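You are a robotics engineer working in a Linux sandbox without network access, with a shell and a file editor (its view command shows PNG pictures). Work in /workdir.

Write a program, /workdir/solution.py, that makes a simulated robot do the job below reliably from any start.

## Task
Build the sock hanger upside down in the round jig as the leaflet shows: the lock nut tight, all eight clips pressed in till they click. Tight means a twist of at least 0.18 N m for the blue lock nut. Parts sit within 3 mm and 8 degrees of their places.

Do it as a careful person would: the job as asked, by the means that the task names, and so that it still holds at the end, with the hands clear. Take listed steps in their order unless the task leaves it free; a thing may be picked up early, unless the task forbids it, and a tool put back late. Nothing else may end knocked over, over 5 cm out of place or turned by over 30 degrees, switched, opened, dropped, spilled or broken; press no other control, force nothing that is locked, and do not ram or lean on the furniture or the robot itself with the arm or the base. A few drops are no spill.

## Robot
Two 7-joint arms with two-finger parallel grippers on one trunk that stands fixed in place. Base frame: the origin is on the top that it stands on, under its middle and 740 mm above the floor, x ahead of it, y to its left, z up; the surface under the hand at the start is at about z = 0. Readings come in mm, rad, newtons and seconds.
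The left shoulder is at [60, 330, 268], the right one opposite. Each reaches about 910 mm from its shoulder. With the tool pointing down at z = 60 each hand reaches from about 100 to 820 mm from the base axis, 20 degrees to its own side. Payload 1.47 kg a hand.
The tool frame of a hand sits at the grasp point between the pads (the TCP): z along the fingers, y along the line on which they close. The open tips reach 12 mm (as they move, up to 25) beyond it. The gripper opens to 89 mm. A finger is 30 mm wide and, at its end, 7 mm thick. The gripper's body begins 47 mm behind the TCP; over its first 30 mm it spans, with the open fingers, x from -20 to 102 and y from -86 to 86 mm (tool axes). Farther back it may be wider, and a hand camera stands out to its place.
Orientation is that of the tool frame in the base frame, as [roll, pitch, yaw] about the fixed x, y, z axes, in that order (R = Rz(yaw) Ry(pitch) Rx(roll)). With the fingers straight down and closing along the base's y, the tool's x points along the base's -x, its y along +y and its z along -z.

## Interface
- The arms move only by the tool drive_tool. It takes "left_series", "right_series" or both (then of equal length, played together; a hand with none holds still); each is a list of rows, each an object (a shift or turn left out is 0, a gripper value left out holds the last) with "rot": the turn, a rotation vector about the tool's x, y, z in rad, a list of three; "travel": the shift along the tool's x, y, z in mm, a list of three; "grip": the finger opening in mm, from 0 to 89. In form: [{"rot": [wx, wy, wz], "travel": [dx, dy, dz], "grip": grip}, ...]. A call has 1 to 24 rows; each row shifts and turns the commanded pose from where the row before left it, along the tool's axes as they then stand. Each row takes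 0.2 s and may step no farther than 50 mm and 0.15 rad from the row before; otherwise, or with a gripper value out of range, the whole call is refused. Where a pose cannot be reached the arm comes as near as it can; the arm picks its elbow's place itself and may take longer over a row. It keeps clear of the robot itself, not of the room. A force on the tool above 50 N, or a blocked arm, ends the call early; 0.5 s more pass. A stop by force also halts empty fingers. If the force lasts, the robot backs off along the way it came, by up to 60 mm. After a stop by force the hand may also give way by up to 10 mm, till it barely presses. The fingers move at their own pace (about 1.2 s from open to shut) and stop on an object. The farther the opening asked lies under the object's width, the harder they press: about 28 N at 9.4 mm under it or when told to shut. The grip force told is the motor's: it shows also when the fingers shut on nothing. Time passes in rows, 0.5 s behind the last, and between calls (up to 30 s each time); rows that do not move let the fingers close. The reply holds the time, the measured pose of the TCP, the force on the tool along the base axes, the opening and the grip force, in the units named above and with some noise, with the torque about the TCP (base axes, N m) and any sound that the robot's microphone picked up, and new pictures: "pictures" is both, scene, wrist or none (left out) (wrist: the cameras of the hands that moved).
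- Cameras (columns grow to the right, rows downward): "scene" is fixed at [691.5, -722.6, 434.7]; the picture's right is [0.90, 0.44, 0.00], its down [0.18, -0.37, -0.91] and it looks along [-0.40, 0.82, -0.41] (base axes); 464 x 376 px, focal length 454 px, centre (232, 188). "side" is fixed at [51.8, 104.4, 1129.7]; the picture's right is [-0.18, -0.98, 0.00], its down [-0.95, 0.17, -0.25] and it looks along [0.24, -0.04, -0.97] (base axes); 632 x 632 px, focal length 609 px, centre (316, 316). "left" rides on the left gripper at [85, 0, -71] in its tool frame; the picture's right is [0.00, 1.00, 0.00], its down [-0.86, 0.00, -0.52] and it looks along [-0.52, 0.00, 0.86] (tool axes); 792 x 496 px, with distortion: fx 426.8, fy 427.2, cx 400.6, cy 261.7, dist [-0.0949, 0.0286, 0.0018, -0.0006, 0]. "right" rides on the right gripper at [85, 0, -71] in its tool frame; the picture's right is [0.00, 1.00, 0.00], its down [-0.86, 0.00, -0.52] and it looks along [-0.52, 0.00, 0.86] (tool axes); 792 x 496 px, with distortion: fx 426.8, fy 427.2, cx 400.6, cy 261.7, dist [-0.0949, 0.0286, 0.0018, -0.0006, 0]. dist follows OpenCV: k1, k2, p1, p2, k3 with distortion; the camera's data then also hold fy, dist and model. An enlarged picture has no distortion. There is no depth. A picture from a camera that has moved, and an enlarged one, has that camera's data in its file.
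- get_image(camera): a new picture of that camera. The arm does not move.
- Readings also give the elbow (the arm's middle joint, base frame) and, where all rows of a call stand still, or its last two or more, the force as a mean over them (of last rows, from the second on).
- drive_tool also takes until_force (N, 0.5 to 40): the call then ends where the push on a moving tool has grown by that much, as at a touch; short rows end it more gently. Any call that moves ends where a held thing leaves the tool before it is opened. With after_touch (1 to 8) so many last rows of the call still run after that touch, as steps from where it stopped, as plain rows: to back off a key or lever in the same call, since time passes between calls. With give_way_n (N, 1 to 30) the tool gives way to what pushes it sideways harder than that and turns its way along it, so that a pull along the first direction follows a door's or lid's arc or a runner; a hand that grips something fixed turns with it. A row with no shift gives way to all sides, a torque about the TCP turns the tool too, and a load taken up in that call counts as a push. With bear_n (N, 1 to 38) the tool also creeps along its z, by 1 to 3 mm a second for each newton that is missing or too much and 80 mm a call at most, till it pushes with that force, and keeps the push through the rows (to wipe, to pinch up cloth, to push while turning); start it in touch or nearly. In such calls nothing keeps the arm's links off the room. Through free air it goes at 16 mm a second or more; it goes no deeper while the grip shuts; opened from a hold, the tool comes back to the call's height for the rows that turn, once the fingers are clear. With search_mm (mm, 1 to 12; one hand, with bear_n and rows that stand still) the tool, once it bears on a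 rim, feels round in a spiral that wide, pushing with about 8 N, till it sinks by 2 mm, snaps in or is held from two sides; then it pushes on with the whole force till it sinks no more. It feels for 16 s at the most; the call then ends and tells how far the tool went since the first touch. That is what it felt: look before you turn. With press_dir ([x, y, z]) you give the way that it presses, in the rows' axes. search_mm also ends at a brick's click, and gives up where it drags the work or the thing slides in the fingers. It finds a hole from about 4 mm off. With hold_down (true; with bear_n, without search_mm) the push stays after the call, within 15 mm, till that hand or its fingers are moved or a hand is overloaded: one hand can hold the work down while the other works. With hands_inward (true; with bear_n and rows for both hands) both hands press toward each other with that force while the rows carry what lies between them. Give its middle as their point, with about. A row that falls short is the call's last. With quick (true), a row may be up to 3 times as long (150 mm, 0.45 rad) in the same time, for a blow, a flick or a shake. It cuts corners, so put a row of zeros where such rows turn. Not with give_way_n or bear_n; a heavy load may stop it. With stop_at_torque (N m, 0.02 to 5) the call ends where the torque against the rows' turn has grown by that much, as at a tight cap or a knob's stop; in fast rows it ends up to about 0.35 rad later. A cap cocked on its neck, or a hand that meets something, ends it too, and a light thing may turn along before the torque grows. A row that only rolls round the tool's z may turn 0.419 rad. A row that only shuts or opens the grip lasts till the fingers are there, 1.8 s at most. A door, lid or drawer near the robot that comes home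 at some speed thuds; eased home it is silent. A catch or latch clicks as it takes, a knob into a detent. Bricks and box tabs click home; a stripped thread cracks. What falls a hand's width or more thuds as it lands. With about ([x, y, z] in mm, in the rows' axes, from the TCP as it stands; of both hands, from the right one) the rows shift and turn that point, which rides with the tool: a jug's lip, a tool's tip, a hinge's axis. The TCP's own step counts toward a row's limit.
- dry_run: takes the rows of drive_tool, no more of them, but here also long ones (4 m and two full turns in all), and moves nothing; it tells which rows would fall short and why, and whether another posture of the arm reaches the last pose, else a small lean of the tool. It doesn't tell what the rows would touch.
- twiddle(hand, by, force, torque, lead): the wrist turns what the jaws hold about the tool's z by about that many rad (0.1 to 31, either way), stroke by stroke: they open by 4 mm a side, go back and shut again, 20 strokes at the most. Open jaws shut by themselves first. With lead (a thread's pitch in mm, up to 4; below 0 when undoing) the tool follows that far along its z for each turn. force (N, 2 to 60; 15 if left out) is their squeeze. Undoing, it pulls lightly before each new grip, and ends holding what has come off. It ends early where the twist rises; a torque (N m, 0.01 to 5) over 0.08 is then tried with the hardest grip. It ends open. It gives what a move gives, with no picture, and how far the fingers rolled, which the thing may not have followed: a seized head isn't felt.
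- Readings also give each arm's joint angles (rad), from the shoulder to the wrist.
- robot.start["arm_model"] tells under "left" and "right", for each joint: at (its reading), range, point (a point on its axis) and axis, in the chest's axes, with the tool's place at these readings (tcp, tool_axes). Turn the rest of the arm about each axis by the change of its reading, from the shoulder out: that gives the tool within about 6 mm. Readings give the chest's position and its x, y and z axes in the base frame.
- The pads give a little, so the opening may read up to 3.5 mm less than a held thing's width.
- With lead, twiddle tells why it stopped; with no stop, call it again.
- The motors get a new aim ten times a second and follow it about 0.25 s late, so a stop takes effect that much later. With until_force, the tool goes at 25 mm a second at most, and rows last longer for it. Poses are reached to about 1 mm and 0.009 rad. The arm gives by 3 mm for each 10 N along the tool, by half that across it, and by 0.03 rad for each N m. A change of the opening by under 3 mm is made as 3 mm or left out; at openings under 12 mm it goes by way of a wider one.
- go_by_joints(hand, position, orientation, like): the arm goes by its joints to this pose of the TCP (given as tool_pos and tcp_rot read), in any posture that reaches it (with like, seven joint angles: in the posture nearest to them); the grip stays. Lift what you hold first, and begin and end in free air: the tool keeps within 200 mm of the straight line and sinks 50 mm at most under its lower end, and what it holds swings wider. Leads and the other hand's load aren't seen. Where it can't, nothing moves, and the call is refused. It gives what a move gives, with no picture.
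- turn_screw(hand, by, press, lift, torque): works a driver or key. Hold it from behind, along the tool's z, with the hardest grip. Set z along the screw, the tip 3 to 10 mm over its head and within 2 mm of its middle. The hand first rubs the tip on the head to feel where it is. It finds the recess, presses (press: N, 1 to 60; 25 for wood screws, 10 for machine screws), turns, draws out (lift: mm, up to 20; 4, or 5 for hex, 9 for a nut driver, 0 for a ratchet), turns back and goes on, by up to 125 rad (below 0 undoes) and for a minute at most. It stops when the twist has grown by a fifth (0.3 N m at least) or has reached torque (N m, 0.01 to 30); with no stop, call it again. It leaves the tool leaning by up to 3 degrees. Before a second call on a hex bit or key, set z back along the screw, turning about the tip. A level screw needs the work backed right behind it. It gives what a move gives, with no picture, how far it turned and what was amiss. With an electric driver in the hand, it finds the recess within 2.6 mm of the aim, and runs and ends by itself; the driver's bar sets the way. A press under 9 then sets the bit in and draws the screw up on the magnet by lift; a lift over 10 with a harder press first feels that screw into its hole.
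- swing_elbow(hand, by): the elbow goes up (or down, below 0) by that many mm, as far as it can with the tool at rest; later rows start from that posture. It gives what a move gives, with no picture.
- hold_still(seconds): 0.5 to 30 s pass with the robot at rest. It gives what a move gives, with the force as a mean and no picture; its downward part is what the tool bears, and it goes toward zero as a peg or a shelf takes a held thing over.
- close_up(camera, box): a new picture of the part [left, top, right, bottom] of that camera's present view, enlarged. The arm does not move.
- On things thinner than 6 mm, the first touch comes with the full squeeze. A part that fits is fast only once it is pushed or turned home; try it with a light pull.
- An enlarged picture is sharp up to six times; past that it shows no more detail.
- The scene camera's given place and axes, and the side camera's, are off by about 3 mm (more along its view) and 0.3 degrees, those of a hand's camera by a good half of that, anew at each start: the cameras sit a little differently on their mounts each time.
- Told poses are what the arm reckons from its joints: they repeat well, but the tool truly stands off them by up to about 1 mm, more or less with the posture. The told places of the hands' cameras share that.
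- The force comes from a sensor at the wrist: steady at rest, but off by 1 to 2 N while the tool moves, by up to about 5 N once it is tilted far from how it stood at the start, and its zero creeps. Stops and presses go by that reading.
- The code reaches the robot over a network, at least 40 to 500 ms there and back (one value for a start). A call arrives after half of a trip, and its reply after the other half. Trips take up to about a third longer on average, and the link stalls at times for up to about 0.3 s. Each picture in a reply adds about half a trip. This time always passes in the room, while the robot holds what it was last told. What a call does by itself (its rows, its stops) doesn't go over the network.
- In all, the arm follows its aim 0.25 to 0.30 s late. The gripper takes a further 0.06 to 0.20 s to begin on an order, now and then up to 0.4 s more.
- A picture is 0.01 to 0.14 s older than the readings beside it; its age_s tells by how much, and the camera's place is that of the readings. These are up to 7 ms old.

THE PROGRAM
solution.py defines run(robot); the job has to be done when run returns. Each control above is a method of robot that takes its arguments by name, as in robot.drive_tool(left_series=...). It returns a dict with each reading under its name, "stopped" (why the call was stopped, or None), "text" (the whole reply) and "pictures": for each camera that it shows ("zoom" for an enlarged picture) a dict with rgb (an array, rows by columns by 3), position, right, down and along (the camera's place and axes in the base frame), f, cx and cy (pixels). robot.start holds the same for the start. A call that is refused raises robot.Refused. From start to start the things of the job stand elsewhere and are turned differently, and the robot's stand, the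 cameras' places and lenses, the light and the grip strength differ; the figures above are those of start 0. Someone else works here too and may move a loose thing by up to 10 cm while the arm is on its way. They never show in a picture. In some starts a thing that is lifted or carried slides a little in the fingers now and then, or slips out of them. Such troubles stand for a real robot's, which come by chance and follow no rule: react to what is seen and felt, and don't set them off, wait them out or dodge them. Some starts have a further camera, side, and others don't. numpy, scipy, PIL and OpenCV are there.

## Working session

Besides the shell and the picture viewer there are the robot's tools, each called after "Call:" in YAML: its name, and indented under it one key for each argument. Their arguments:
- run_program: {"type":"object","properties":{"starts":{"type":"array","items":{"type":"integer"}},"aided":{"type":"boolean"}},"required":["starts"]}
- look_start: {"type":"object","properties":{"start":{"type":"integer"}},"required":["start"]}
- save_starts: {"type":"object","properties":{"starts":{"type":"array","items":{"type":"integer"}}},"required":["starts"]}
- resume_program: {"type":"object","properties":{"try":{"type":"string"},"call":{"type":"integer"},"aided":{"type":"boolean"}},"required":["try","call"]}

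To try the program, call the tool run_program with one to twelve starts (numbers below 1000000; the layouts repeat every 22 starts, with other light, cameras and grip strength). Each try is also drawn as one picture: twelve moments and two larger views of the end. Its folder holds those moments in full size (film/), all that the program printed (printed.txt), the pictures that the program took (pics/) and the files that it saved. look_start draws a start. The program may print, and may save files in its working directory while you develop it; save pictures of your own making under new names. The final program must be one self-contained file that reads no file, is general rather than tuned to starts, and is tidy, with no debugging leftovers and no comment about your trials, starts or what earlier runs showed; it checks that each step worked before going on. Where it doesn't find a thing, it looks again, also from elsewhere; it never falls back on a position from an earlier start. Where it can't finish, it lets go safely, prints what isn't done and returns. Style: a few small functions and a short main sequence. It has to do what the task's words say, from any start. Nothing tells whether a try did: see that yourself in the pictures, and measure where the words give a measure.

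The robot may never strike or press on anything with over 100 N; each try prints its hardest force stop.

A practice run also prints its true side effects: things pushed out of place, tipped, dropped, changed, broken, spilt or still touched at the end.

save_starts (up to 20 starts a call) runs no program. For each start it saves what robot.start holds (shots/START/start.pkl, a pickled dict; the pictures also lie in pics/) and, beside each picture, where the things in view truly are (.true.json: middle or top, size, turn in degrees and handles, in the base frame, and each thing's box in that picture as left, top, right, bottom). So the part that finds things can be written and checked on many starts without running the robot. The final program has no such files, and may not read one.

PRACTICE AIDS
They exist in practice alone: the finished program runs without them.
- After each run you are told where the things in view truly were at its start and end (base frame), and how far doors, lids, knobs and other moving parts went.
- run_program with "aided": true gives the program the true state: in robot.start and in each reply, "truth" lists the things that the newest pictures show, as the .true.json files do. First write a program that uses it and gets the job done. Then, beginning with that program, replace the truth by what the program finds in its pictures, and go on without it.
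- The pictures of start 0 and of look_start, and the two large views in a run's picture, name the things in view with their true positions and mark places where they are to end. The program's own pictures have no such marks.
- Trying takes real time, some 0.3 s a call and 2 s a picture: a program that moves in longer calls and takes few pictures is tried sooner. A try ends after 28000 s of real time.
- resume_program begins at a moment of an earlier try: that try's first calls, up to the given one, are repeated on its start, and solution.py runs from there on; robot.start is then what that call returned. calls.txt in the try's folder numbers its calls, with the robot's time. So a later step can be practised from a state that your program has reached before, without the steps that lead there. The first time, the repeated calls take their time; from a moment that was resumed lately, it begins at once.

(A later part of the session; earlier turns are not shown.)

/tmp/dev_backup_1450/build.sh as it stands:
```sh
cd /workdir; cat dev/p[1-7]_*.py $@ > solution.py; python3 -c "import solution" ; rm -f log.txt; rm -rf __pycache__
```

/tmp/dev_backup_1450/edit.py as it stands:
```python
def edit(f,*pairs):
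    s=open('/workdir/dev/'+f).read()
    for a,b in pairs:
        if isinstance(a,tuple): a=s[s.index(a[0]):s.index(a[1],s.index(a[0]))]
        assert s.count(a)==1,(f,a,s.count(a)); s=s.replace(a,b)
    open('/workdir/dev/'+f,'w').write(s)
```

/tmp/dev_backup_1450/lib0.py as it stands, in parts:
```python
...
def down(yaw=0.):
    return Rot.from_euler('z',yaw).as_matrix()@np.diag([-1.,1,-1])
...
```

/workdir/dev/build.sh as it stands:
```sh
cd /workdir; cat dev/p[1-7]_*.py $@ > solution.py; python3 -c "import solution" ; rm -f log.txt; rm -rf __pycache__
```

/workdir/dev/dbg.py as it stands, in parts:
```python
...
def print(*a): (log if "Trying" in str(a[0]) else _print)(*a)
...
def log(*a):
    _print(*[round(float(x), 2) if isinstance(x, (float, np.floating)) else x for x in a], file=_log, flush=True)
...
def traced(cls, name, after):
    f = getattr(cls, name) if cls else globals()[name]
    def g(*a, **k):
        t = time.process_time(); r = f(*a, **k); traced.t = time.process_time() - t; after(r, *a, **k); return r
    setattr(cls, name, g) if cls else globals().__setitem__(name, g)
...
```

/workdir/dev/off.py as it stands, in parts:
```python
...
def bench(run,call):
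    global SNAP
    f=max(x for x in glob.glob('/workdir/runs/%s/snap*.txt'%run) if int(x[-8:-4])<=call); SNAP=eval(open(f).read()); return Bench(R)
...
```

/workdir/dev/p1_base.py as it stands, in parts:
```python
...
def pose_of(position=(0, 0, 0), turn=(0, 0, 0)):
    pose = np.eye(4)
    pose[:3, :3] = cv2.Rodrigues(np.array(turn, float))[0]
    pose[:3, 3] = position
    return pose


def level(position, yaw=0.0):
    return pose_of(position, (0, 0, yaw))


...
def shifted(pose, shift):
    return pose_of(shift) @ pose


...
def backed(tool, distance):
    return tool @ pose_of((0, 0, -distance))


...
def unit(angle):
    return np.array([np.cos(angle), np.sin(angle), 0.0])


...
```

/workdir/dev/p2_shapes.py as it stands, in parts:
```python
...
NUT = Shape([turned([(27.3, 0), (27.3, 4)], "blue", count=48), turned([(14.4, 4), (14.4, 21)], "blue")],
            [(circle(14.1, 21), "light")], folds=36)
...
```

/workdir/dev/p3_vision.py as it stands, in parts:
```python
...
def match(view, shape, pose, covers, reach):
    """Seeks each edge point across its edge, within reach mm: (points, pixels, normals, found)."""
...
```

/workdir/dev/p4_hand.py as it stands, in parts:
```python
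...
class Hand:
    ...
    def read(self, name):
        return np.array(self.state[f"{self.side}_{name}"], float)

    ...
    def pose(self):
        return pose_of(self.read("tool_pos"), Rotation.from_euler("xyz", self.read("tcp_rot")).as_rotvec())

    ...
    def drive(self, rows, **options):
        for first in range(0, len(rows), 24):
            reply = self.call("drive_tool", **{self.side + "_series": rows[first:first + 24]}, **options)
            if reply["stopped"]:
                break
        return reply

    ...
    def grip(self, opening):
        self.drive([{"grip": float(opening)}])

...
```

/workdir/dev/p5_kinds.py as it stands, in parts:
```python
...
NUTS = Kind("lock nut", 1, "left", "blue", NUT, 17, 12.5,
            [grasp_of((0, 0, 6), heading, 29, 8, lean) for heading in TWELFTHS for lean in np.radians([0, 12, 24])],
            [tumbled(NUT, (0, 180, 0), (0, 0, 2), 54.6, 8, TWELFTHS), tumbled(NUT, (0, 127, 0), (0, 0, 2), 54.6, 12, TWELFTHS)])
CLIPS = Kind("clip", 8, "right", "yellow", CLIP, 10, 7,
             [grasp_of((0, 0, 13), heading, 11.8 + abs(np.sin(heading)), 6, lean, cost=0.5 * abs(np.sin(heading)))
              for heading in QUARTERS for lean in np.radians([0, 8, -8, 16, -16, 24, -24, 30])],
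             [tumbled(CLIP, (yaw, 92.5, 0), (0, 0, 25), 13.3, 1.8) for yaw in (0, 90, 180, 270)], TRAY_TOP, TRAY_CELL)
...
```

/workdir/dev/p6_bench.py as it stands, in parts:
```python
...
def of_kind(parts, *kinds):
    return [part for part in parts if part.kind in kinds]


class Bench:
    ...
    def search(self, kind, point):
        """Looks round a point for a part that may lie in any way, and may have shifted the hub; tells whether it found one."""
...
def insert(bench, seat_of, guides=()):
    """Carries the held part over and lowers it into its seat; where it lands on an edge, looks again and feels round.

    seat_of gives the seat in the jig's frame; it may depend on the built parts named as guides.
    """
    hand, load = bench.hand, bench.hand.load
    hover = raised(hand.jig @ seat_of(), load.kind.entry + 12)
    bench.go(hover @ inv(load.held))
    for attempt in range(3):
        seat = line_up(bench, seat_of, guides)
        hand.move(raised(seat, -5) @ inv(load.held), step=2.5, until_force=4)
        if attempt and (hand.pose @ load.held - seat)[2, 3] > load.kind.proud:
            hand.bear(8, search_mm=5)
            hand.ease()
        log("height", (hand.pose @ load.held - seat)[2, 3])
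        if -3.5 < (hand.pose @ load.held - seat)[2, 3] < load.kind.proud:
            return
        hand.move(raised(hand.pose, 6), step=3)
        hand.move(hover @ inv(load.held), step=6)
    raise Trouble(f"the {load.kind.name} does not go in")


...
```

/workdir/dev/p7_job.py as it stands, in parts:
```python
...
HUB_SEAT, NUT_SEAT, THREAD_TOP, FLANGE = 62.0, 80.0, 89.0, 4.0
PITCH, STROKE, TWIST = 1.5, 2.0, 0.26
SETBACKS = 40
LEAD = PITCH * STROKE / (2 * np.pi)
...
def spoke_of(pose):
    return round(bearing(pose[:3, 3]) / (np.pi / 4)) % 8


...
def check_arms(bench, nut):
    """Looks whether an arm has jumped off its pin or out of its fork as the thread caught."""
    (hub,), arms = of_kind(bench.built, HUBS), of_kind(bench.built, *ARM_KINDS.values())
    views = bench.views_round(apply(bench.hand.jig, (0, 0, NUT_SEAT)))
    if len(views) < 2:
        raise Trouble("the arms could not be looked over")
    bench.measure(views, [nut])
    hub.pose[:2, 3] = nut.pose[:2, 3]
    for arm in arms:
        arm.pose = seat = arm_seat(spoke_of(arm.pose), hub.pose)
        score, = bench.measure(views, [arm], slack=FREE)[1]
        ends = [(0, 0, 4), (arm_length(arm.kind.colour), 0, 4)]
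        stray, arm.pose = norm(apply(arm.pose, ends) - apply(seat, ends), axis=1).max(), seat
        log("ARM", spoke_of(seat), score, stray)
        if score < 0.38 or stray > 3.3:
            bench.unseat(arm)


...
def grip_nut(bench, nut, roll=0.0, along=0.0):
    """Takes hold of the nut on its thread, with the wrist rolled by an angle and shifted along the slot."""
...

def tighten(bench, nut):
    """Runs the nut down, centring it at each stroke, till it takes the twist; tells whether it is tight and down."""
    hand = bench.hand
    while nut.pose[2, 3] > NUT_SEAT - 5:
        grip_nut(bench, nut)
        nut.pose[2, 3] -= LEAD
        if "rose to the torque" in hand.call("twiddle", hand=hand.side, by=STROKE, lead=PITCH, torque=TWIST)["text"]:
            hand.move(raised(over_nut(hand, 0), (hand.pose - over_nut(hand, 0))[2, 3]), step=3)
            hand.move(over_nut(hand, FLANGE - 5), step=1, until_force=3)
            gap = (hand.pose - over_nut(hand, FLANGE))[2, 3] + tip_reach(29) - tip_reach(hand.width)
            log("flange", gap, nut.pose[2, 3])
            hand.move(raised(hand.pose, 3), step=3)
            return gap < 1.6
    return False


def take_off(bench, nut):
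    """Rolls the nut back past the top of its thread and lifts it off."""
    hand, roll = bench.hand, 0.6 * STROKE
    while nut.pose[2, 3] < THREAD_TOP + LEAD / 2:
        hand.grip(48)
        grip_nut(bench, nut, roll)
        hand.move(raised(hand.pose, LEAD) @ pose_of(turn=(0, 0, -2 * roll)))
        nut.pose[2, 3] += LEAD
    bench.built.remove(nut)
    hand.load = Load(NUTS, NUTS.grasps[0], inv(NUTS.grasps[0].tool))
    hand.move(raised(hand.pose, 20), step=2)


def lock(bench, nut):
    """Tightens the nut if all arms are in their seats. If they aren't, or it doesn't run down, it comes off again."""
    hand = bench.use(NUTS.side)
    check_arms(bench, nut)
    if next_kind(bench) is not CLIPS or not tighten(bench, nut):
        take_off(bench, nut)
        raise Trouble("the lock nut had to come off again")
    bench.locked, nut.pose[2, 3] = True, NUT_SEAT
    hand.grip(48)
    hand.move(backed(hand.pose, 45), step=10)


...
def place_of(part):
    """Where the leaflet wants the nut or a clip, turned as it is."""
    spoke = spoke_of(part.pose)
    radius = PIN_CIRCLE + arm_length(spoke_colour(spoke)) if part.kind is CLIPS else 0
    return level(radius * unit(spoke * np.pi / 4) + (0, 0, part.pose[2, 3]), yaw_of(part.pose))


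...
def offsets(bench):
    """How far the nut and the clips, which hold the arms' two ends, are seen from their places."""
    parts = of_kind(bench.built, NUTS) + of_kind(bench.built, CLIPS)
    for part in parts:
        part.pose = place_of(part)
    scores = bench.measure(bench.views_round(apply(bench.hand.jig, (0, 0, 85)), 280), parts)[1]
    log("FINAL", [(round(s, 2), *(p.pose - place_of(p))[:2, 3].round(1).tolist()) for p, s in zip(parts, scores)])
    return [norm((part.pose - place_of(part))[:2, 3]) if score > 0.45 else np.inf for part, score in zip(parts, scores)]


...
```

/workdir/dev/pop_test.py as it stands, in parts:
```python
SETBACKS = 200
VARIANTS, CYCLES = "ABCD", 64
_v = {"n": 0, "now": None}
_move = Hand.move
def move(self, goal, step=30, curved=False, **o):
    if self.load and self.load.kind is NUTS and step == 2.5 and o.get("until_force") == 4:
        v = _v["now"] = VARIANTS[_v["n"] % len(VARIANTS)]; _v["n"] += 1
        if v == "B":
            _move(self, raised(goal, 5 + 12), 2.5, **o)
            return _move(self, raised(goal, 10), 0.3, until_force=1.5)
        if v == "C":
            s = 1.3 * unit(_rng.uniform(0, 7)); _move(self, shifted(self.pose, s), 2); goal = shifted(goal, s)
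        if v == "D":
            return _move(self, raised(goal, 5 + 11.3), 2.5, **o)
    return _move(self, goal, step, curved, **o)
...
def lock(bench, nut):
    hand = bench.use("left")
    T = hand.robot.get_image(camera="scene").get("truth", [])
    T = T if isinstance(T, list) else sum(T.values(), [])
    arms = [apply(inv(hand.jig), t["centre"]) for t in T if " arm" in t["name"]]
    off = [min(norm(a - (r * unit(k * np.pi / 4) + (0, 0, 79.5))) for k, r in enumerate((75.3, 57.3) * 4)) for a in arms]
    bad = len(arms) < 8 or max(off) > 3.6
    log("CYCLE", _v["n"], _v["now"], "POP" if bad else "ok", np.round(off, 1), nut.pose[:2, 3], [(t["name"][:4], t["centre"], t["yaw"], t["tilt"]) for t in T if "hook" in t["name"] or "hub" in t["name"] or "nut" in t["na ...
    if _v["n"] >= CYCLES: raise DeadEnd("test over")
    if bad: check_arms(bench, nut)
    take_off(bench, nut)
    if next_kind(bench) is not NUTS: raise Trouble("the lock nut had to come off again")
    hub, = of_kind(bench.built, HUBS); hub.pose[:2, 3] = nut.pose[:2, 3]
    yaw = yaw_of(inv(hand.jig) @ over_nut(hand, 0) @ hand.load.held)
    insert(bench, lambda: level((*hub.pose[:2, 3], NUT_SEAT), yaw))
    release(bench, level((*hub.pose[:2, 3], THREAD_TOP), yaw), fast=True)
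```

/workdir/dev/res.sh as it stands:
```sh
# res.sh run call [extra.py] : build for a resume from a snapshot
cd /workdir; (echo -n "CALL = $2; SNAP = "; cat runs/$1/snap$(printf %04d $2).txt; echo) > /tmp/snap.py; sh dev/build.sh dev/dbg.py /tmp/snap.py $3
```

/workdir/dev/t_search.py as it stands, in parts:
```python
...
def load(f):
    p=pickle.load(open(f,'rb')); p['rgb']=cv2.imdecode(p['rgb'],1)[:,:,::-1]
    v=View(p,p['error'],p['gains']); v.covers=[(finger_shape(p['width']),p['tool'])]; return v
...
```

Call:
resume_program:
  try: "049_start73"
  call: 284
  aided: true

```text
start 73: the program ran to its end; ended at 2395 s after 1325 calls; force stops 0; side effects: none; picture: runs/050_start73/film.png
truly, at the start (base frame, mm): white hanger hook middle [448.0, -253.0, 50.0], turned -114.0 degrees; grey pinned hub middle [465.0, -422.0, 9.0], turned -86.0 degrees; long teal arm middle [193.0, 134.0, 8.0], turned -103.0 degrees; short orange arm middle [239.0, 360.0, 8.0], turned -85.0 degrees; long teal arm middle [280.0, 194.0, 8.0], turned -73.0 degrees; short orange arm middle [276.0, 385.0, 8.0], turned -91.0 degrees; long teal arm middle [336.0, 218.0, 8.0], turned -85.0 degrees; short orange arm middle [460.0, 320.0, 8.0], turned -93.0 degrees; long teal arm middle [384.0, 213.0, 8.0], turned -93.0 degrees; short orange arm middle [316.0, 368.0, 8.0], turned -87.0 degrees; yellow swivel clip middle [196.0, -202.0, 31.0], turned -87.0 degrees; yellow swivel clip middle [199.0, -248.0, 31.0], turned -87.0 degrees; yellow swivel clip middle [201.0, -294.0, 31.0], turned -87.0 degrees; yellow swivel clip middle [203.0, -340.0, 31.0], turned -87.0 degrees; yellow swivel clip middle [246.0, -199.0, 31.0], turned -87.0 degrees; yellow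 swivel clip middle [248.0, -245.0, 31.0], turned -87.0 degrees
truly, at the end (base frame, mm): white hanger hook middle [364.0, -53.0, 50.0], turned -90.0 degrees; grey pinned hub middle [364.0, -53.0, 71.0], turned 4.0 degrees; long teal arm middle [364.0, 23.0, 80.0], turned 89.0 degrees; short orange arm middle [404.0, -11.0, 80.0], turned 45.0 degrees; long teal arm middle [289.0, -52.0, 80.0], turned 177.0 degrees; short orange arm middle [325.0, -12.0, 80.0], turned 130.0 degrees; long teal arm middle [440.0, -51.0, 80.0], turned 1.0 degrees; short orange arm middle [407.0, -92.0, 80.0], turned -44.0 degrees; long teal arm middle [365.0, -128.0, 80.0], turned -91.0 degrees; short orange arm middle [323.0, -93.0, 80.0], turned -139.0 degrees; yellow swivel clip middle [196.0, -202.0, 31.0], turned -87.0 degrees; yellow swivel clip middle [199.0, -248.0, 31.0], turned -87.0 degrees; yellow swivel clip middle [201.0, -294.0, 31.0], turned -87.0 degrees; yellow swivel clip middle [203.0, -340.0, 31.0], turned -87.0 degrees; yellow swivel clip middle [246.0, -199.0, 31.0], turned -87.0 degrees; yellow swivel clip middle [248.0, -245.0, 31.0], turned -87.0 degrees
Not done: test over; 8 x clip not fitted; the lock nut is not tight.
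```

```bash
cd /workdir; grep -E "^CYCLE|TROUBLE|^height" runs/050_start73/log.txt | sed -E 's/\[\(.*//' | cut -c1-110 | awk '/^height/{h=$2; next} {print h, $0}' | head -100
```

```text
8.26 CYCLE 1 A ok [2.  1.6 1.  1.5 0.6 1.5 1.5 1.6] [-2.6   0.56] 
8.61 CYCLE 2 B ok [1.3 1.1 1.  1.3 0.7 1.1 1.5 1.3] [-2.34  0.05] 
11.36 CYCLE 4 D ok [3.  1.1 1.9 2.4 0.6 1.5 2.9 2.3] [-2.78 -0.05] 
9.08 CYCLE 5 A ok [3.1 1.6 1.9 2.4 0.6 1.5 2.4 2.3] [-3.11 -0.23] 
8.64 CYCLE 6 B ok [2.1 1.6 1.9 1.3 0.6 2.3 2.9 2.3] [-2.66 -0.33] 
9.34 CYCLE 7 C ok [3.1 1.6 1.9 2.4 1.1 1.5 3.4 2.5] [-3.71  0.38] 
11.46 CYCLE 8 D ok [3.1 3.  1.9 2.4 0.6 1.5 3.4 2.5] [-3.77 -0.04] 
9.15 CYCLE 9 A POP [4.  2.4 1.9 2.4 0.6 2.3 4.4 3. ] [-3.65  0.05] 
9.51 CYCLE 10 B POP [4.  2.4 1.9 2.4 0.6 2.3 3.4 2.5] [-3.53  0.17] 
9.25 CYCLE 11 C ok [2.1 1.6 2.3 1.3 1.1 1.5 2.4 2.5] [-2.42  0.38] 
10.58 CYCLE 12 D ok [2.1 1.6 2.3 1.3 1.1 1.5 1.5 2.5] [-2.2   0.24] 
8.73 CYCLE 13 A ok [2.1 2.4 1.9 2.3 0.6 1.5 2.4 2.3] [-2.96 -0.07] 
8.93 CYCLE 14 B ok [3.1 2.4 1.9 2.3 0.6 1.5 2.4 2.5] [-3.35  0.25] 
8.99 CYCLE 15 C ok [3.1 1.6 2.  2.4 1.2 2.3 3.4 2.5] [-3.07 -0.59] 
8.48 CYCLE 17 A ok [2.1 1.6 2.  2.4 0.6 2.3 2.4 2.3] [-3.51 -0.45] 
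8.88 CYCLE 19 C ok [2.  1.1 2.5 2.9 1.2 2.3 2.9 1.3] [-3.55 -0.94] 
11.09 CYCLE 20 D POP [3.  1.1 2.  3.4 1.2 3.2 3.7 2.3] [-3.4  -0.42] 
9.04 CYCLE 21 A ok [3.1 3.  2.9 2.4 0.6 2.3 3.4 2.5] [-3.64  0.09] 
8.93 CYCLE 22 B ok [3.1 3.  1.9 2.4 0.6 1.5 3.4 2.5] [-3.57  0.1 ] 
10.85 CYCLE 24 D POP [3.1 1.6 2.  2.4 0.6 2.3 3.7 2.3] [-2.77 -0.32] 
8.83 CYCLE 25 A ok [3.1 2.4 1.9 2.4 0.6 1.5 3.4 2.5] [-3.41 -0.17] 
8.63 CYCLE 26 B POP [4.  2.1 2.  2.4 0.6 2.8 3.4 2.3] [-3.66 -0.39] 
7.94 CYCLE 28 D POP [3.1 2.4 1.9 2.4 0.6 2.3 3.7 3.4] [-3.79  0.13] 
9.06 CYCLE 29 A POP [3.9 3.3 1.9 2.4 1.5 2.8 4.4 3.8] [-3.79 -0.07] 
8.93 CYCLE 30 B ok [3.1 2.4 1.9 1.5 1.1 2.3 3.4 3. ] [-3.71  0.24] 
9.02 CYCLE 31 C ok [2.1 1.6 2.3 2.4 1.1 1.5 2.4 3. ] [-3.57  0.41] 
10.96 CYCLE 32 D ok [2.1 2.5 1.9 1.5 1.1 1.5 2.4 2.5] [-2.93  0.46] 
9.21 CYCLE 33 A POP [3.1 3.  2.3 2.4 1.1 1.5 3.4 3.8] [-3.27  0.17] 
8.82 CYCLE 34 B ok [3.1 3.  2.  2.4 0.6 2.8 3.4 2.5] [-3.5   0.23] 
11.25 CYCLE 36 D ok [2.1 1.6 2.  2.4 0.6 1.5 2.4 2.3] [-2.67 -0.12] 
9.23 CYCLE 37 A ok [2.1 1.6 1.9 1.3 0.6 1.5 2.4 2.3] [-3.07  0.24] 
8.5 CYCLE 39 C ok [1.3 0.5 1.2 1.5 1.3 2.  2.1 1.6] [-2.34 -0.56] 
11.58 CYCLE 40 D ok [2.1 0.5 1.9 1.5 0.7 1.1 2.1 1.3] [-2.33 -0.27] 
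8.56 CYCLE 41 A ok [2.1 1.1 2.  2.9 1.3 2.3 2.4 1.3] [-2.58 -0.5 ] 
8.3 CYCLE 43 C POP [4.  3.  1.9 2.4 1.1 2.3 4.4 3.8] [-3.76 -0.04] 
11.53 CYCLE 44 D ok [2.  1.6 1.2 1.5 0.6 2.3 2.4 1.3] [-3.21 -0.41] 
9.31 CYCLE 45 A ok [2.1 1.6 2.  2.4 0.7 2.3 2.9 2.3] [-3.61 -0.37] 
9.43 CYCLE 46 B POP [4.  2.4 1.9 2.4 0.6 2.3 3.4 2.5] [-3.63  0.25] 
11.08 CYCLE 48 D ok [2.1 1.6 1.9 1.5 0.6 1.5 2.4 1.3] [-2.57  0.1 ] 
9.02 CYCLE 49 A ok [2.1 1.3 1.9 1.3 0.7 2.3 2.1 1.3] [-2.45 -0.07] 
9.0 CYCLE 50 B ok [2.1 1.6 2.  1.3 0.7 1.5 2.4 2.3] [-2.65  0.11] 
8.44 CYCLE 51 C ok [2.1 1.6 1.  1.3 1.1 1.1 1.5 2.5] [-2.26  0.26] 
10.82 CYCLE 52 D ok [3.1 1.6 2.  2.4 0.6 1.5 3.4 2.3] [-2.87 -0.26] 
8.73 CYCLE 54 B ok [2.1 1.6 1.9 1.3 0.6 1.5 2.4 2.3] [-2.98  0.18] 
11.69 CYCLE 56 D ok [2.1 1.6 1.9 1.3 1.1 1.5 1.5 2.5] [-2.83  0.15] 
8.98 CYCLE 57 A ok [3.1 2.4 1.9 1.5 1.1 1.5 3.4 3. ] [-3.25 -0.06] 
9.19 CYCLE 58 B ok [2.1 1.6 1.9 2.4 0.6 1.5 2.4 2.3] [-3.23 -0.12] 
11.53 CYCLE 60 D ok [2.1 1.6 2.  2.4 0.7 1.5 2.4 1.3] [-3.09 -0.1 ] 
8.72 CYCLE 62 B ok [3.1 2.4 1.9 2.4 1.1 1.5 3.4 2.5] [-3.24  0.26] 
11.2 CYCLE 64 D ok [2.1 1.6 1.9 2.4 0.6 2.3 2.4 2.5] [-3.22  0.36] 
```

```bash
cd /workdir && cat dev/show.py | head -30; RAW=1 python3 dev/show.py 049_start73 2 0.8 50 51 66 67 52 68
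```

```text
# show.py run cols scale names...   (overlay of logged fits)
import sys,pickle,cv2,numpy as np,os
run,cols,sc=sys.argv[1],int(sys.argv[2]),float(sys.argv[3]); ims=[]
for n in sys.argv[4:]:
    r=run
    if ':' in n: r,n=n.split(':')
    f=f'/workdir/runs/{r}/v{int(n):03d}'; im=cv2.imdecode(pickle.load(open(f+'.pkl','rb'))['rgb'],1); im=cv2.resize(im,None,fx=sc,fy=sc,interpolation=3 if sc<1 else 2)
    if os.path.exists(f+'.fit') and not os.environ.get('RAW'):
        fh=open(f+'.fit','rb'); fits=[]
        while True:
            try: fits.append(pickle.load(fh))
            except EOFError: break
        best={}
        for x in fits:
            k=(x[0],tuple((x[1][:2,3]/25).round()))
            if k not in best or (x[3]<.4).mean()>(best[k][3]<.4).mean(): best[k]=x
        for x in best.values():
            for u,e in zip(x[2],x[3]): cv2.circle(im,tuple(np.int32(((u+.5)*sc-.5)*16)),14,(0,255,0) if e<.4 else (0,0,255),-1,16,4)
    cv2.putText(im,f'{r[-7:]} {n}',(4,14),0,.5,(255,255,255),1); ims.append(im)
while len(ims)%cols: ims.append(ims[0]*0)
cv2.imwrite('/tmp/a.png',np.vstack([np.hstack(ims[r:r+cols]) for r in range(0,len(ims),cols)]))
```

View /tmp/a.png

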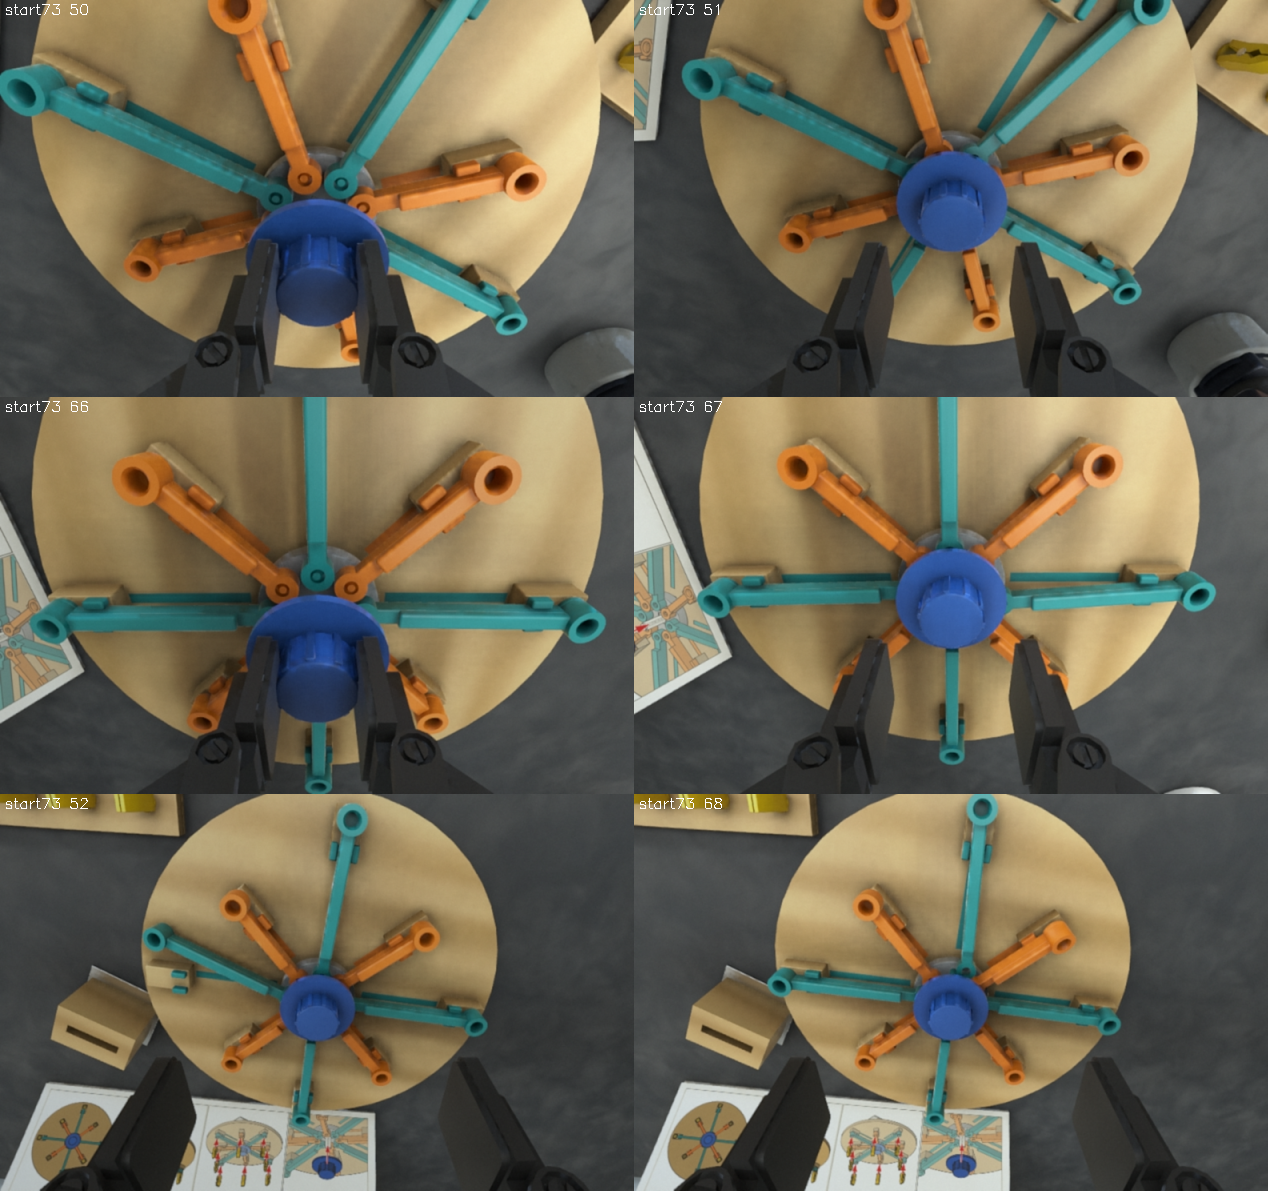

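```bash
cd /workdir && python3 - <<'EOF'
import re
L=open('runs/050_start73/log.txt').read().split('\n')
out=[]
for i,l in enumerate(L):
    if 'measure_load' in l and 'measure_load' not in L[i-1]:
        a,b=[re.match(r'.*NUT (\S+) n\d+ d \[(.*) \| (.*)\]',x) for x in L[i:i+2]]
        out.append(('SLID' if float(b[1])>float(a[1])+.07 else 'firm',a[1],b[1],b[2],b[3]))
print(sum(o[0]=='SLID' for o in out),len(out))
for o in out[:24]: print(*o)
EOF
```

```text
12 64
SLID 0.50 0.64 0.75 -0.11 -1.14 -0.46 1.21 0.24
firm 0.59 0.64 -0.71 -0.77 -0.23 0.12 -0.75 -0.20
firm 0.55 0.58 -0.73 -0.71 -0.51 0.05 -0.72 -0.00
firm 0.53 0.60 -0.29 -0.15 -0.94 0.01 -0.59 -0.26
firm 0.69 0.71 -1.15 -0.44 -0.41 0.11 -0.56 -0.09
firm 0.69 0.68 -1.34 -0.81 -0.07 0.07 -0.41 0.06
firm 0.62 0.64 -1.32 -0.70 -0.37 0.06 -0.13 0.02
firm 0.60 0.65 -1.14 -0.83 -0.50 -0.04 0.25 -0.23
firm 0.59 0.61 -1.98 -0.68 -0.40 0.03 -0.55 -0.12
firm 0.56 0.57 -1.28 -0.73 -0.67 0.02 -0.43 -0.04
firm 0.63 0.68 -1.74 -0.63 -0.49 0.06 -0.55 -0.08
SLID 0.60 0.68 -1.14 -0.91 -0.40 0.10 -0.86 0.01
SLID 0.54 0.64 -0.60 -0.75 -0.82 0.03 -0.71 0.02
firm 0.66 0.70 -0.95 -0.91 -0.20 0.09 -0.73 -0.07
SLID 0.49 0.58 -0.98 -0.68 -0.80 -0.01 -0.52 -0.03
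SLID 0.47 0.60 -1.47 -0.75 -1.22 0.06 0.13 -0.31
firm 0.62 0.62 -0.37 -0.18 -0.33 0.05 0.62 -0.34
firm 0.68 0.68 -1.74 -0.76 -0.22 0.04 -0.40 -0.28
firm 0.63 0.64 -0.41 0.17 -0.51 0.01 -0.49 -0.04
firm 0.65 0.69 -1.51 -0.65 -0.44 0.05 -0.28 0.21
firm 0.67 0.68 -1.10 -0.76 -0.24 0.06 -0.18 0.01
firm 0.56 0.61 -1.42 -0.81 -0.55 0.03 -0.84 -0.15
firm 0.69 0.69 -1.17 -0.59 -0.03 0.01 -0.57 -0.11
firm 0.68 0.72 0.14 -0.12 -0.05 0.01 -0.73 0.13
```

```bash
cd /workdir && python3 - <<'EOF'
s=open('dev/pop_test.py').read()
s=s.replace('"ABCD", 64','"E", 20')
s=s.replace('''        if v == "D":''','''        if v == "E":
            a = _v["n"] * 1.1; centre = self.pose @ self.load.held @ pose_of((0, 0, 3))
            turn = level(centre[:3, 3]) @ pose_of(turn=np.radians(2.3) * unit(a)) @ level(-centre[:3, 3])
            new = turn @ self.pose; goal = shifted(new, (goal - self.pose)[:3, 3]); _move(self, new, 2); _move(self, new, 2); log("TILT", np.degrees(a) % 360)
        if v == "D":''')
s=s.replace('max(off) > 3.6','max(off) > 5.5')
open('dev/pop_test.py','w').write(s)
EOF
sh dev/res.sh 049_start73 284 dev/pop_test.py
```

```text
(no output)
```

Call:
resume_program:
  try: "049_start73"
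  call: 284
  aided: true

```text
start 73: the program ran to its end; ended at 1205 s after 522 calls; force stops 0; side effects: none; picture: runs/051_start73/film.png
truly, at the start (base frame, mm): white hanger hook middle [448.0, -253.0, 50.0], turned -114.0 degrees; grey pinned hub middle [465.0, -422.0, 9.0], turned -86.0 degrees; long teal arm middle [193.0, 134.0, 8.0], turned -103.0 degrees; short orange arm middle [239.0, 360.0, 8.0], turned -85.0 degrees; long teal arm middle [280.0, 194.0, 8.0], turned -73.0 degrees; short orange arm middle [276.0, 385.0, 8.0], turned -91.0 degrees; long teal arm middle [336.0, 218.0, 8.0], turned -85.0 degrees; short orange arm middle [460.0, 320.0, 8.0], turned -93.0 degrees; long teal arm middle [384.0, 213.0, 8.0], turned -93.0 degrees; short orange arm middle [316.0, 368.0, 8.0], turned -87.0 degrees; yellow swivel clip middle [196.0, -202.0, 31.0], turned -87.0 degrees; yellow swivel clip middle [199.0, -248.0, 31.0], turned -87.0 degrees; yellow swivel clip middle [201.0, -294.0, 31.0], turned -87.0 degrees; yellow swivel clip middle [203.0, -340.0, 31.0], turned -87.0 degrees; yellow swivel clip middle [246.0, -199.0, 31.0], turned -87.0 degrees; yellow swivel clip middle [248.0, -245.0, 31.0], turned -87.0 degrees
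truly, at the end (base frame, mm): white hanger hook middle [365.0, -53.0, 50.0], turned -89.0 degrees; grey pinned hub middle [365.0, -53.0, 71.0], turned 6.0 degrees; long teal arm middle [364.0, 23.0, 80.0], turned 89.0 degrees; short orange arm middle [405.0, -11.0, 80.0], turned 44.0 degrees; long teal arm middle [290.0, -52.0, 80.0], turned 177.0 degrees; short orange arm middle [325.0, -12.0, 80.0], turned 131.0 degrees; long teal arm middle [440.0, -50.0, 80.0], turned 0.0 degrees; short orange arm middle [407.0, -92.0, 80.0], turned -46.0 degrees; long teal arm middle [366.0, -128.0, 80.0], turned -92.0 degrees; short orange arm middle [324.0, -92.0, 80.0], turned -140.0 degrees; yellow swivel clip middle [196.0, -202.0, 31.0], turned -87.0 degrees; yellow swivel clip middle [199.0, -248.0, 31.0], turned -87.0 degrees; yellow swivel clip middle [201.0, -294.0, 31.0], turned -87.0 degrees; yellow swivel clip middle [203.0, -340.0, 31.0], turned -87.0 degrees; yellow swivel clip middle [246.0, -199.0, 31.0], turned -87.0 degrees; yellow swivel clip middle [248.0, -245.0, 31.0], turned -87.0 degrees
Not done: test over; 8 x clip not fitted; the lock nut is not tight.
```

```bash
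cd /workdir; grep -E "^CYCLE|TROUBLE|^height|^TILT" runs/051_start73/log.txt | sed -E 's/\[\(.*//' | cut -c1-110 | awk '/^TILT/{t=$2; next} /^height/{h=$2; next} {print t, h, $0}' | head -100
```

```text
63.03 8.63 CYCLE 1 E ok [2.  1.1 1.2 1.5 0.6 1.5 1.5 1.6] [-2.59 -0.35] 
189.08 8.65 CYCLE 3 E POP [3.  2.4 1.  2.4 0.6 2.8 2.4 6.7] [-2.67 -0.67] 
189.08 8.65 TROUBLE the lock nut had to come off again
252.1 9.11 CYCLE 4 E ok [0.9 1.3 0.5 0.9 1.1 0.4 1.5 1.1] [-1.4   0.29] 
315.13 9.31 CYCLE 5 E ok [1.3 1.6 1.  1.3 0.6 1.1 1.5 1.6] [-1.36  0.18] 
18.15 9.42 CYCLE 6 E ok [1.3 0.5 1.  0.5 0.7 1.1 1.5 1.6] [-0.59  0.26] 
81.18 9.16 CYCLE 7 E ok [0.9 1.1 1.  0.5 1.6 1.5 0.8 1.3] [-0.42 -0.31] 
144.2 9.16 CYCLE 8 E ok [0.9 1.6 1.9 0.5 1.6 1.5 1.7 1.6] [-0.82 -0.19] 
207.23 9.28 CYCLE 9 E ok [1.3 1.6 1.  1.3 1.1 0.4 0.8 1.3] [-1.82  0.24] 
270.25 8.71 CYCLE 10 E ok [1.3 0.5 1.2 1.3 0.7 1.1 0.8 1.1] [-1.37  0.05] 
333.28 8.64 CYCLE 11 E ok [1.3 1.3 1.9 1.3 0.7 1.1 1.5 1.3] [-1.38  0.06] 
36.3 8.96 CYCLE 12 E ok [1.3 0.5 2.  1.3 0.7 1.1 2.1 1.3] [-1.26 -0.27] 
99.33 8.37 CYCLE 13 E ok [1.3 0.5 2.  1.3 0.7 1.1 2.1 1.6] [-1.65 -0.58] 
162.36 9.12 CYCLE 14 E ok [2.  0.5 2.  2.4 1.2 2.3 2.9 1.6] [-2.3  -0.69] 
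225.38 9.12 CYCLE 15 E ok [2.  1.3 2.  2.4 0.7 2.3 2.1 1.3] [-2.57 -0.07] 
351.43 9.04 CYCLE 17 E ok [2.1 1.6 1.9 2.4 0.7 2.3 3.4 1.3] [-2.46 -0.28] 
54.46 12.42 CYCLE 18 E ok [2.1 0.5 1.9 1.3 0.7 1.1 2.1 1.3] [-1.59 -0.13] 
117.48 8.75 CYCLE 19 E ok [1.3 0.5 2.  1.5 0.7 1.1 1.5 1.3] [-2.21 -0.63] 
180.51 8.85 CYCLE 20 E ok [2.1 1.1 2.  2.4 0.7 2.3 2.9 1.3] [-2.7  -0.69] 
```

```bash
cd /workdir && python3 - <<'EOF'
import glob,re
seen=set(); starts=set()
for f in sorted(glob.glob('runs/0*/log.txt')):
    L=open(f).read().split('\n'); st=f.split('start')[1].split('/')[0]; starts.add(st)
    for i,l in enumerate(L):
        if 'slipped out' in l and l.startswith('TROUBLE') and not any('TEST' in x for x in L[max(i-6,0):i]):
            d=next((x for x in L[i:i+3] if 'DROP call' in x),'')
            p=next((x for x in L[i::-1] if x.startswith('plan')),'')
            s=next((x for x in L[i:i+400] if x.startswith('SEARCH') and float(re.search(r'score ([\d.]+)',x)[1])>.45),'')
            print(f[5:16],l[12:22],re.sub(r'\s+',' ',p[5:45]),'| hand',re.sub(r'\s+',' ',(re.search(r'\[.*?\]',d) or [''])[0]),'|',re.sub(r'\s+',' ',(re.search(r'at \[.*tilt \d+',s) or [''])[0]))
print(len(starts))
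EOF
```

```text
014_start3/ lock nut s  | hand [499. 253.9 140.4] | 
016_start0/ teal arm s teal arm [228. 339. 7.] 4 lean 14 -> 0 | hand [236.1 342.8 47.8] | at [205.22 331.03 6.56] tilt 157
020_start14 orange arm orange arm [248. 565. 8.] 3 lean 0 ->  | hand [375.8 441.1 139.9] | at [350.86 464.86 8.07] tilt 1
026_start31 orange arm orange arm [424. 433. 8.] 2 lean 0 ->  | hand [423.4 441.7 139.4] | at [425.08 432.54 7.43] tilt 0
041_start4/ teal arm s teal arm [361. 399. 8.] 1 lean 0 -> 0  | hand [475. 151.7 139.7] | at [482.1 187.67 7.77] tilt 1
041_start4/ orange arm orange arm [447. 343. 8.] 0 lean 15 -> | hand [460.9 396.3 156.2] | at [467.95 269.57 8.82] tilt 88
045_start4/ orange arm orange arm [482. 285. 9.] 0 lean 44 -> | hand [503.8 296.3 55.2] | at [478.27 252.59 8.34] tilt 1
045_start4/ lock nut s lock nut [361. 239. 11.] 12 lean 0 -> 0 | hand [391.7 85.9 142.8] | at [512.79 189.98 11.32] tilt 1
046_start4/ orange arm orange arm [241. 278. 8.] 2 lean 16 -> | hand [283.6 237.2 142.7] | at [264.23 246.39 8.41] tilt 1
047_start12 orange arm orange arm [111. 462. 7.] 4 lean 24 -> | hand [117.3 478.4 107.2] | at [111.2 459.64 7.43] tilt 0
047_start12 teal arm s teal arm [318. 356. 8.] 0 lean 17 -> t | hand [354.1 318.1 60.1] | at [301.12 343.65 5.65] tilt 178
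047_start13 hook slipp hook [ 359. -322. 12.] 0 lean 8 -> tab | hand [ 326.3 -324.7 93.1] | at [ 339.09 -262.1 12.55] tilt 81
048_start35 hook slipp hook [ 358. -320. 12.] 2 lean 51 -> 31 | hand [ 351.5 -277.4 204.9] | at [ 433.33 -283.83 12.13] tilt 81
048_start35 hook slipp hook [ 433. -284. 12.] 0 lean 8 -> tab | hand [ 372.7 -340. 144.9] | at [ 409.04 -400.6 11.92] tilt 81
048_start35 hook slipp hook [ 409. -401. 12.] 2 lean 51 -> 31 | hand [ 389.3 -363.8 66.7] | at [ 407.3 -394.81 11.67] tilt 81
048_start37 hook slipp hook [ 552. -342. 51.] 2 lean 0 -> 0 c | hand [ 552. -340.7 126.8] | at [ 552.45 -340.68 50.07] tilt 0
048_start37 teal arm s teal arm [124. -12. 8.] 0 lean 16 -> t | hand [242.2 -11.1 142. ] | at [165.13 0.94 8.23] tilt 94
048_start53 orange arm orange arm [450. 543. 8.] 1 lean 0 ->  | hand [486. 338.5 139.2] | at [491.86 392.99 7.71] tilt 0
049_start83 orange arm orange arm [452. 460. 8.] 1 lean 0 ->  | hand [472.7 308.9 139.2] | at [472.72 370.74 10.53] tilt 3
31
```

```bash
cd /workdir && cat > /tmp/e.py <<'EOF'
exec(open('/workdir/dev/edit.py').read())
edit('p6_bench.py', ('''        log("height", (hand.pose @ load.held - seat)[2, 3])\n''',''))
edit('p7_job.py', ('''        log("ARM", spoke_of(seat), score, stray)\n''',''),
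 ('''            log("flange", gap, nut.pose[2, 3])\n''',''),
 ('''    log("FINAL", [(round(s, 2), *(p.pose - place_of(p))[:2, 3].round(1).tolist()) for p, s in zip(parts, scores)])\n''',''))
EOF
python3 /tmp/e.py; grep -n "log(" dev/p[1-7]*.py
cat >> dev/dbg.py <<'EOF'
traced(None, "offsets", lambda r, b: log("FINAL", np.round(r, 1), [(*(p.pose - place_of(p))[:2, 3].round(1).tolist(),) for p in of_kind(b.built, NUTS)]))
traced(None, "insert", lambda r, b, s, *a: log("height", (b.hand.pose @ b.hand.load.held - b.hand.jig @ s())[2, 3]))
traced(None, "tighten", lambda r, b, n: log("flange", r, n.pose[2, 3]))
EOF
cat > dev/undo_test.py <<'EOF'
_finish = finish
def finish(bench):
    r = _finish(bench); hand, (nut,) = bench.hand, of_kind(bench.built, NUTS)
    grip_nut(bench, nut); t0 = hand.read("torque")[2]; out = []
    for k in range(30):
        hand.drive([{"rot": [0, 0, -0.025]}, {}, {}]); out.append(hand.read("torque")[2] - t0)
    log("UNDO", np.round(out, 2)); print("UNDO", np.round(out, 2))
    hand.grip(48); hand.move(backed(hand.pose, 45), step=10)
    return r
EOF
grep ADVANCE runs/049_start79/log.txt | tail -1; grep -E "twidd" runs/049_start79/log.txt | tail -2 | cut -c1-600
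```

```text
ADVANCE 614 18
  . l 740.1 twidd 0 {'by': 2.0, 'lead': 1.5, 'torque': 0.26} [365.1  50.1 111.4] F [ 0.5 -0.4  0.4] T [ 0.06  0.07 -0.01] w 42.5 J3 0.4 fingers rolled: 2.007 strokes: 2
  . l 760.4 twidd 0 {'by': 2.0, 'lead': 1.5, 'torque': 0.26} [365.1  50.1 110.6] F [0.5 0.  0.6] T [ 0.    0.07 -0.02] w 43.3 J3 0.4 fingers rolled: 1.466 strokes: 3 stopped: the twist at the wrist rose to the torque asked for
```

```bash
cd /workdir && sh dev/res.sh 049_start79 614 dev/undo_test.py
```

```text
(no output)
```

Call:
resume_program:
  try: "049_start79"
  call: 614

```text
start 79: the program ran to its end; ended at 1272 s after 109 calls; force stops 0; side effects: none; picture: runs/052_start79/film.png
truly, at the start (base frame, mm): white hanger hook middle [438.0, -175.0, 50.0], turned -105.0 degrees; grey pinned hub middle [334.0, -188.0, 9.0], turned -73.0 degrees; long teal arm middle [158.0, 214.0, 8.0], turned -94.0 degrees; short orange arm middle [183.0, 362.0, 8.0], turned -123.0 degrees; long teal arm middle [266.0, 306.0, 8.0], turned -100.0 degrees; short orange arm middle [197.0, 460.0, 8.0], turned -126.0 degrees; long teal arm middle [313.0, 270.0, 8.0], turned -89.0 degrees; short orange arm middle [322.0, 404.0, 8.0], turned -73.0 degrees; long teal arm middle [358.0, 270.0, 8.0], turned -94.0 degrees; short orange arm middle [479.0, 388.0, 8.0], turned -55.0 degrees; yellow swivel clip middle [142.0, -70.0, 31.0], turned -85.0 degrees; yellow swivel clip middle [146.0, -116.0, 31.0], turned -85.0 degrees; yellow swivel clip middle [151.0, -161.0, 31.0], turned -85.0 degrees; yellow swivel clip middle [155.0, -207.0, 31.0], turned -85.0 degrees; yellow swivel clip middle [192.0, -65.0, 31.0], turned -85.0 degrees; yellow swivel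 clip middle [196.0, -111.0, 31.0], turned -85.0 degrees
truly, at the end (base frame, mm): white hanger hook middle [365.0, 50.0, 50.0], turned -88.0 degrees; grey pinned hub middle [364.0, 51.0, 71.0], turned -178.0 degrees; long teal arm middle [364.0, 126.0, 80.0], turned 89.0 degrees; short orange arm middle [325.0, 10.0, 80.0], turned -135.0 degrees; long teal arm middle [289.0, 50.0, 80.0], turned 180.0 degrees; short orange arm middle [323.0, 91.0, 80.0], turned 134.0 degrees; long teal arm middle [366.0, -24.0, 80.0], turned -90.0 degrees; short orange arm middle [405.0, 91.0, 80.0], turned 43.0 degrees; long teal arm middle [439.0, 51.0, 80.0], turned -1.0 degrees; short orange arm middle [405.0, 11.0, 80.0], turned -46.0 degrees; yellow swivel clip middle [366.0, -76.0, 102.0], turned 89.0 degrees; yellow swivel clip middle [365.0, 179.0, 102.0], turned -91.0 degrees; yellow swivel clip middle [299.0, 116.0, 102.0], turned -46.0 degrees; yellow swivel clip middle [300.0, -15.0, 102.0], turned 42.0 degrees; yellow swivel clip middle [492.0, 50.0, 102.0], turned 178.0 degrees; yellow swivel clip middle [237.0, 50.0, 102.0], turned 0.0 degrees
UNDO [-0.14 -0.24 -0.19 -0.08 -0.14 -0.12 -0.11 -0.08 -0.1  -0.06 -0.06 -0.04 -0.04 -0.03 -0.02 -0.01 -0.02 -0.03 -0.02 -0.02 -0.01 -0.02 -0.03 -0.02 -0.02 -0.02 -0.03 -0.02 -0.01 -0.01]
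The sock hanger is built.
```

```bash
cd /workdir && sed 's/-0.025/0.03/; s/range(30)/range(45)/; s/log("UNDO", np.round(out, 2)); print("UNDO", np.round(out, 2))/print("TIGHTEN", np.round(out, 2), hand.heard)/; s/grip_nut(bench, nut);/grip_nut(bench, nut); hand.heard = "";/' dev/undo_test.py > /tmp/strip_test.py; sh dev/res.sh 049_start79 614 /tmp/strip_test.py
```

```text
(no output)
```

Call:
resume_program:
  try: "049_start79"
  call: 614

```text
start 79: the program ran to its end; ended at 1294 s after 125 calls; force stops 0; side effects: none; picture: runs/053_start79/film.png
truly, at the start (base frame, mm): white hanger hook middle [438.0, -175.0, 50.0], turned -105.0 degrees; grey pinned hub middle [334.0, -188.0, 9.0], turned -73.0 degrees; long teal arm middle [158.0, 214.0, 8.0], turned -94.0 degrees; short orange arm middle [183.0, 362.0, 8.0], turned -123.0 degrees; long teal arm middle [266.0, 306.0, 8.0], turned -100.0 degrees; short orange arm middle [197.0, 460.0, 8.0], turned -126.0 degrees; long teal arm middle [313.0, 270.0, 8.0], turned -89.0 degrees; short orange arm middle [322.0, 404.0, 8.0], turned -73.0 degrees; long teal arm middle [358.0, 270.0, 8.0], turned -94.0 degrees; short orange arm middle [479.0, 388.0, 8.0], turned -55.0 degrees; yellow swivel clip middle [142.0, -70.0, 31.0], turned -85.0 degrees; yellow swivel clip middle [146.0, -116.0, 31.0], turned -85.0 degrees; yellow swivel clip middle [151.0, -161.0, 31.0], turned -85.0 degrees; yellow swivel clip middle [155.0, -207.0, 31.0], turned -85.0 degrees; yellow swivel clip middle [192.0, -65.0, 31.0], turned -85.0 degrees; yellow swivel clip middle [196.0, -111.0, 31.0], turned -85.0 degrees
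truly, at the end (base frame, mm): grey pinned hub middle [364.0, 50.0, 71.0], turned 178.0 degrees; long teal arm middle [366.0, 125.0, 80.0], turned 90.0 degrees; short orange arm middle [324.0, 10.0, 80.0], turned -134.0 degrees; long teal arm middle [289.0, 51.0, 80.0], turned -180.0 degrees; short orange arm middle [324.0, 92.0, 80.0], turned 135.0 degrees; long teal arm middle [364.0, -25.0, 80.0], turned -89.0 degrees; short orange arm middle [405.0, 90.0, 80.0], turned 45.0 degrees; long teal arm middle [439.0, 49.0, 80.0], turned 1.0 degrees; short orange arm middle [404.0, 10.0, 80.0], turned -43.0 degrees; yellow swivel clip middle [365.0, -77.0, 102.0], turned 89.0 degrees; yellow swivel clip middle [365.0, 178.0, 102.0], turned -90.0 degrees; yellow swivel clip middle [300.0, 116.0, 102.0], turned -45.0 degrees; yellow swivel clip middle [300.0, -15.0, 102.0], turned 43.0 degrees; yellow swivel clip middle [492.0, 50.0, 102.0], turned -180.0 degrees; yellow swivel clip middle [237.0, 50.0, 102.0], turned 0.0 degrees; yellow swivel clip middle [429.0, -14.0, 102.0], turned 135.0 degrees
TIGHTEN [0.24 0.21 0.23 0.22 0.25 0.27 0.3  0.33 0.37 0.41 0.4  0.45 0.43 0.49 0.38 0.39 0.42 0.41 0.42 0.43 0.39 0.43 0.4  0.35 0.15 0.33 0.32 0.28 0.22 0.24 0.27 0.24 0.25 0.26 0.24 0.22 0.31 0.49 0.37
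 0.42 0.4  0.43 0.42 0.44 0.4 ] 
The sock hanger is built.
```

```bash
cd /workdir && cat > /tmp/e.py <<'EOF'
exec(open('/workdir/dev/edit.py').read())
edit('p7_job.py',
 ('PITCH, STROKE, TWIST = 1.5, 2.0, 0.26\n','PITCH, STROKE = 1.5, 2.0\nLEAST_TWIST, SNUG_TWIST, FULL_TWIST = 0.2, 0.24, 0.33\n'),
 ('''def tighten(bench, nut):
    """Runs the nut down, centring it at each stroke, till it takes the twist; tells whether it is tight and down."""
''','''def run_down(bench, nut):
    """Runs the nut down, centring it at each stroke, till it is snug; feels whether its flange is then down."""
'''),
 ('torque=TWIST)','torque=SNUG_TWIST)'),
 ('''def take_off(bench, nut):''','''def tighten(bench, nut):
    """Turns the snug nut on in small steps, reading the twist at rest after each; tells whether it is tight."""
    hand, twists = bench.hand, [0]
    grip_nut(bench, nut)
    zero = hand.read("torque")[2]
    while len(twists) < 18 and min(twists[-2:]) < FULL_TWIST:
        hand.drive([{"rot": [0, 0, 0.03]}, {}, {}])
        twists.append(hand.read("torque")[2] - zero)
    return max(twists) > LEAST_TWIST


def take_off(bench, nut):'''),
 ('is not CLIPS or not tighten(bench, nut):','is not CLIPS or not run_down(bench, nut) or not tighten(bench, nut):'))
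edit('dbg.py', ('traced(None, "tighten", lambda r, b, n: log("flange", r, n.pose[2, 3]))','''traced(None, "run_down", lambda r, b, n: log("flange", r, n.pose[2, 3]))
_tighten = tighten
def tighten(b, n):
    T, d = [], b.hand.drive
    def drive(*a, **k): r = d(*a, **k); T.append(b.hand.read("torque")[2]); return r
    b.hand.drive = drive
    try: r = _tighten(b, n)
    finally: del b.hand.drive
    log("TIGHTEN", r, np.round(T, 2)); return r'''))
EOF
python3 /tmp/e.py; sh dev/build.sh dev/dbg.py
```

```text
(no output)
```

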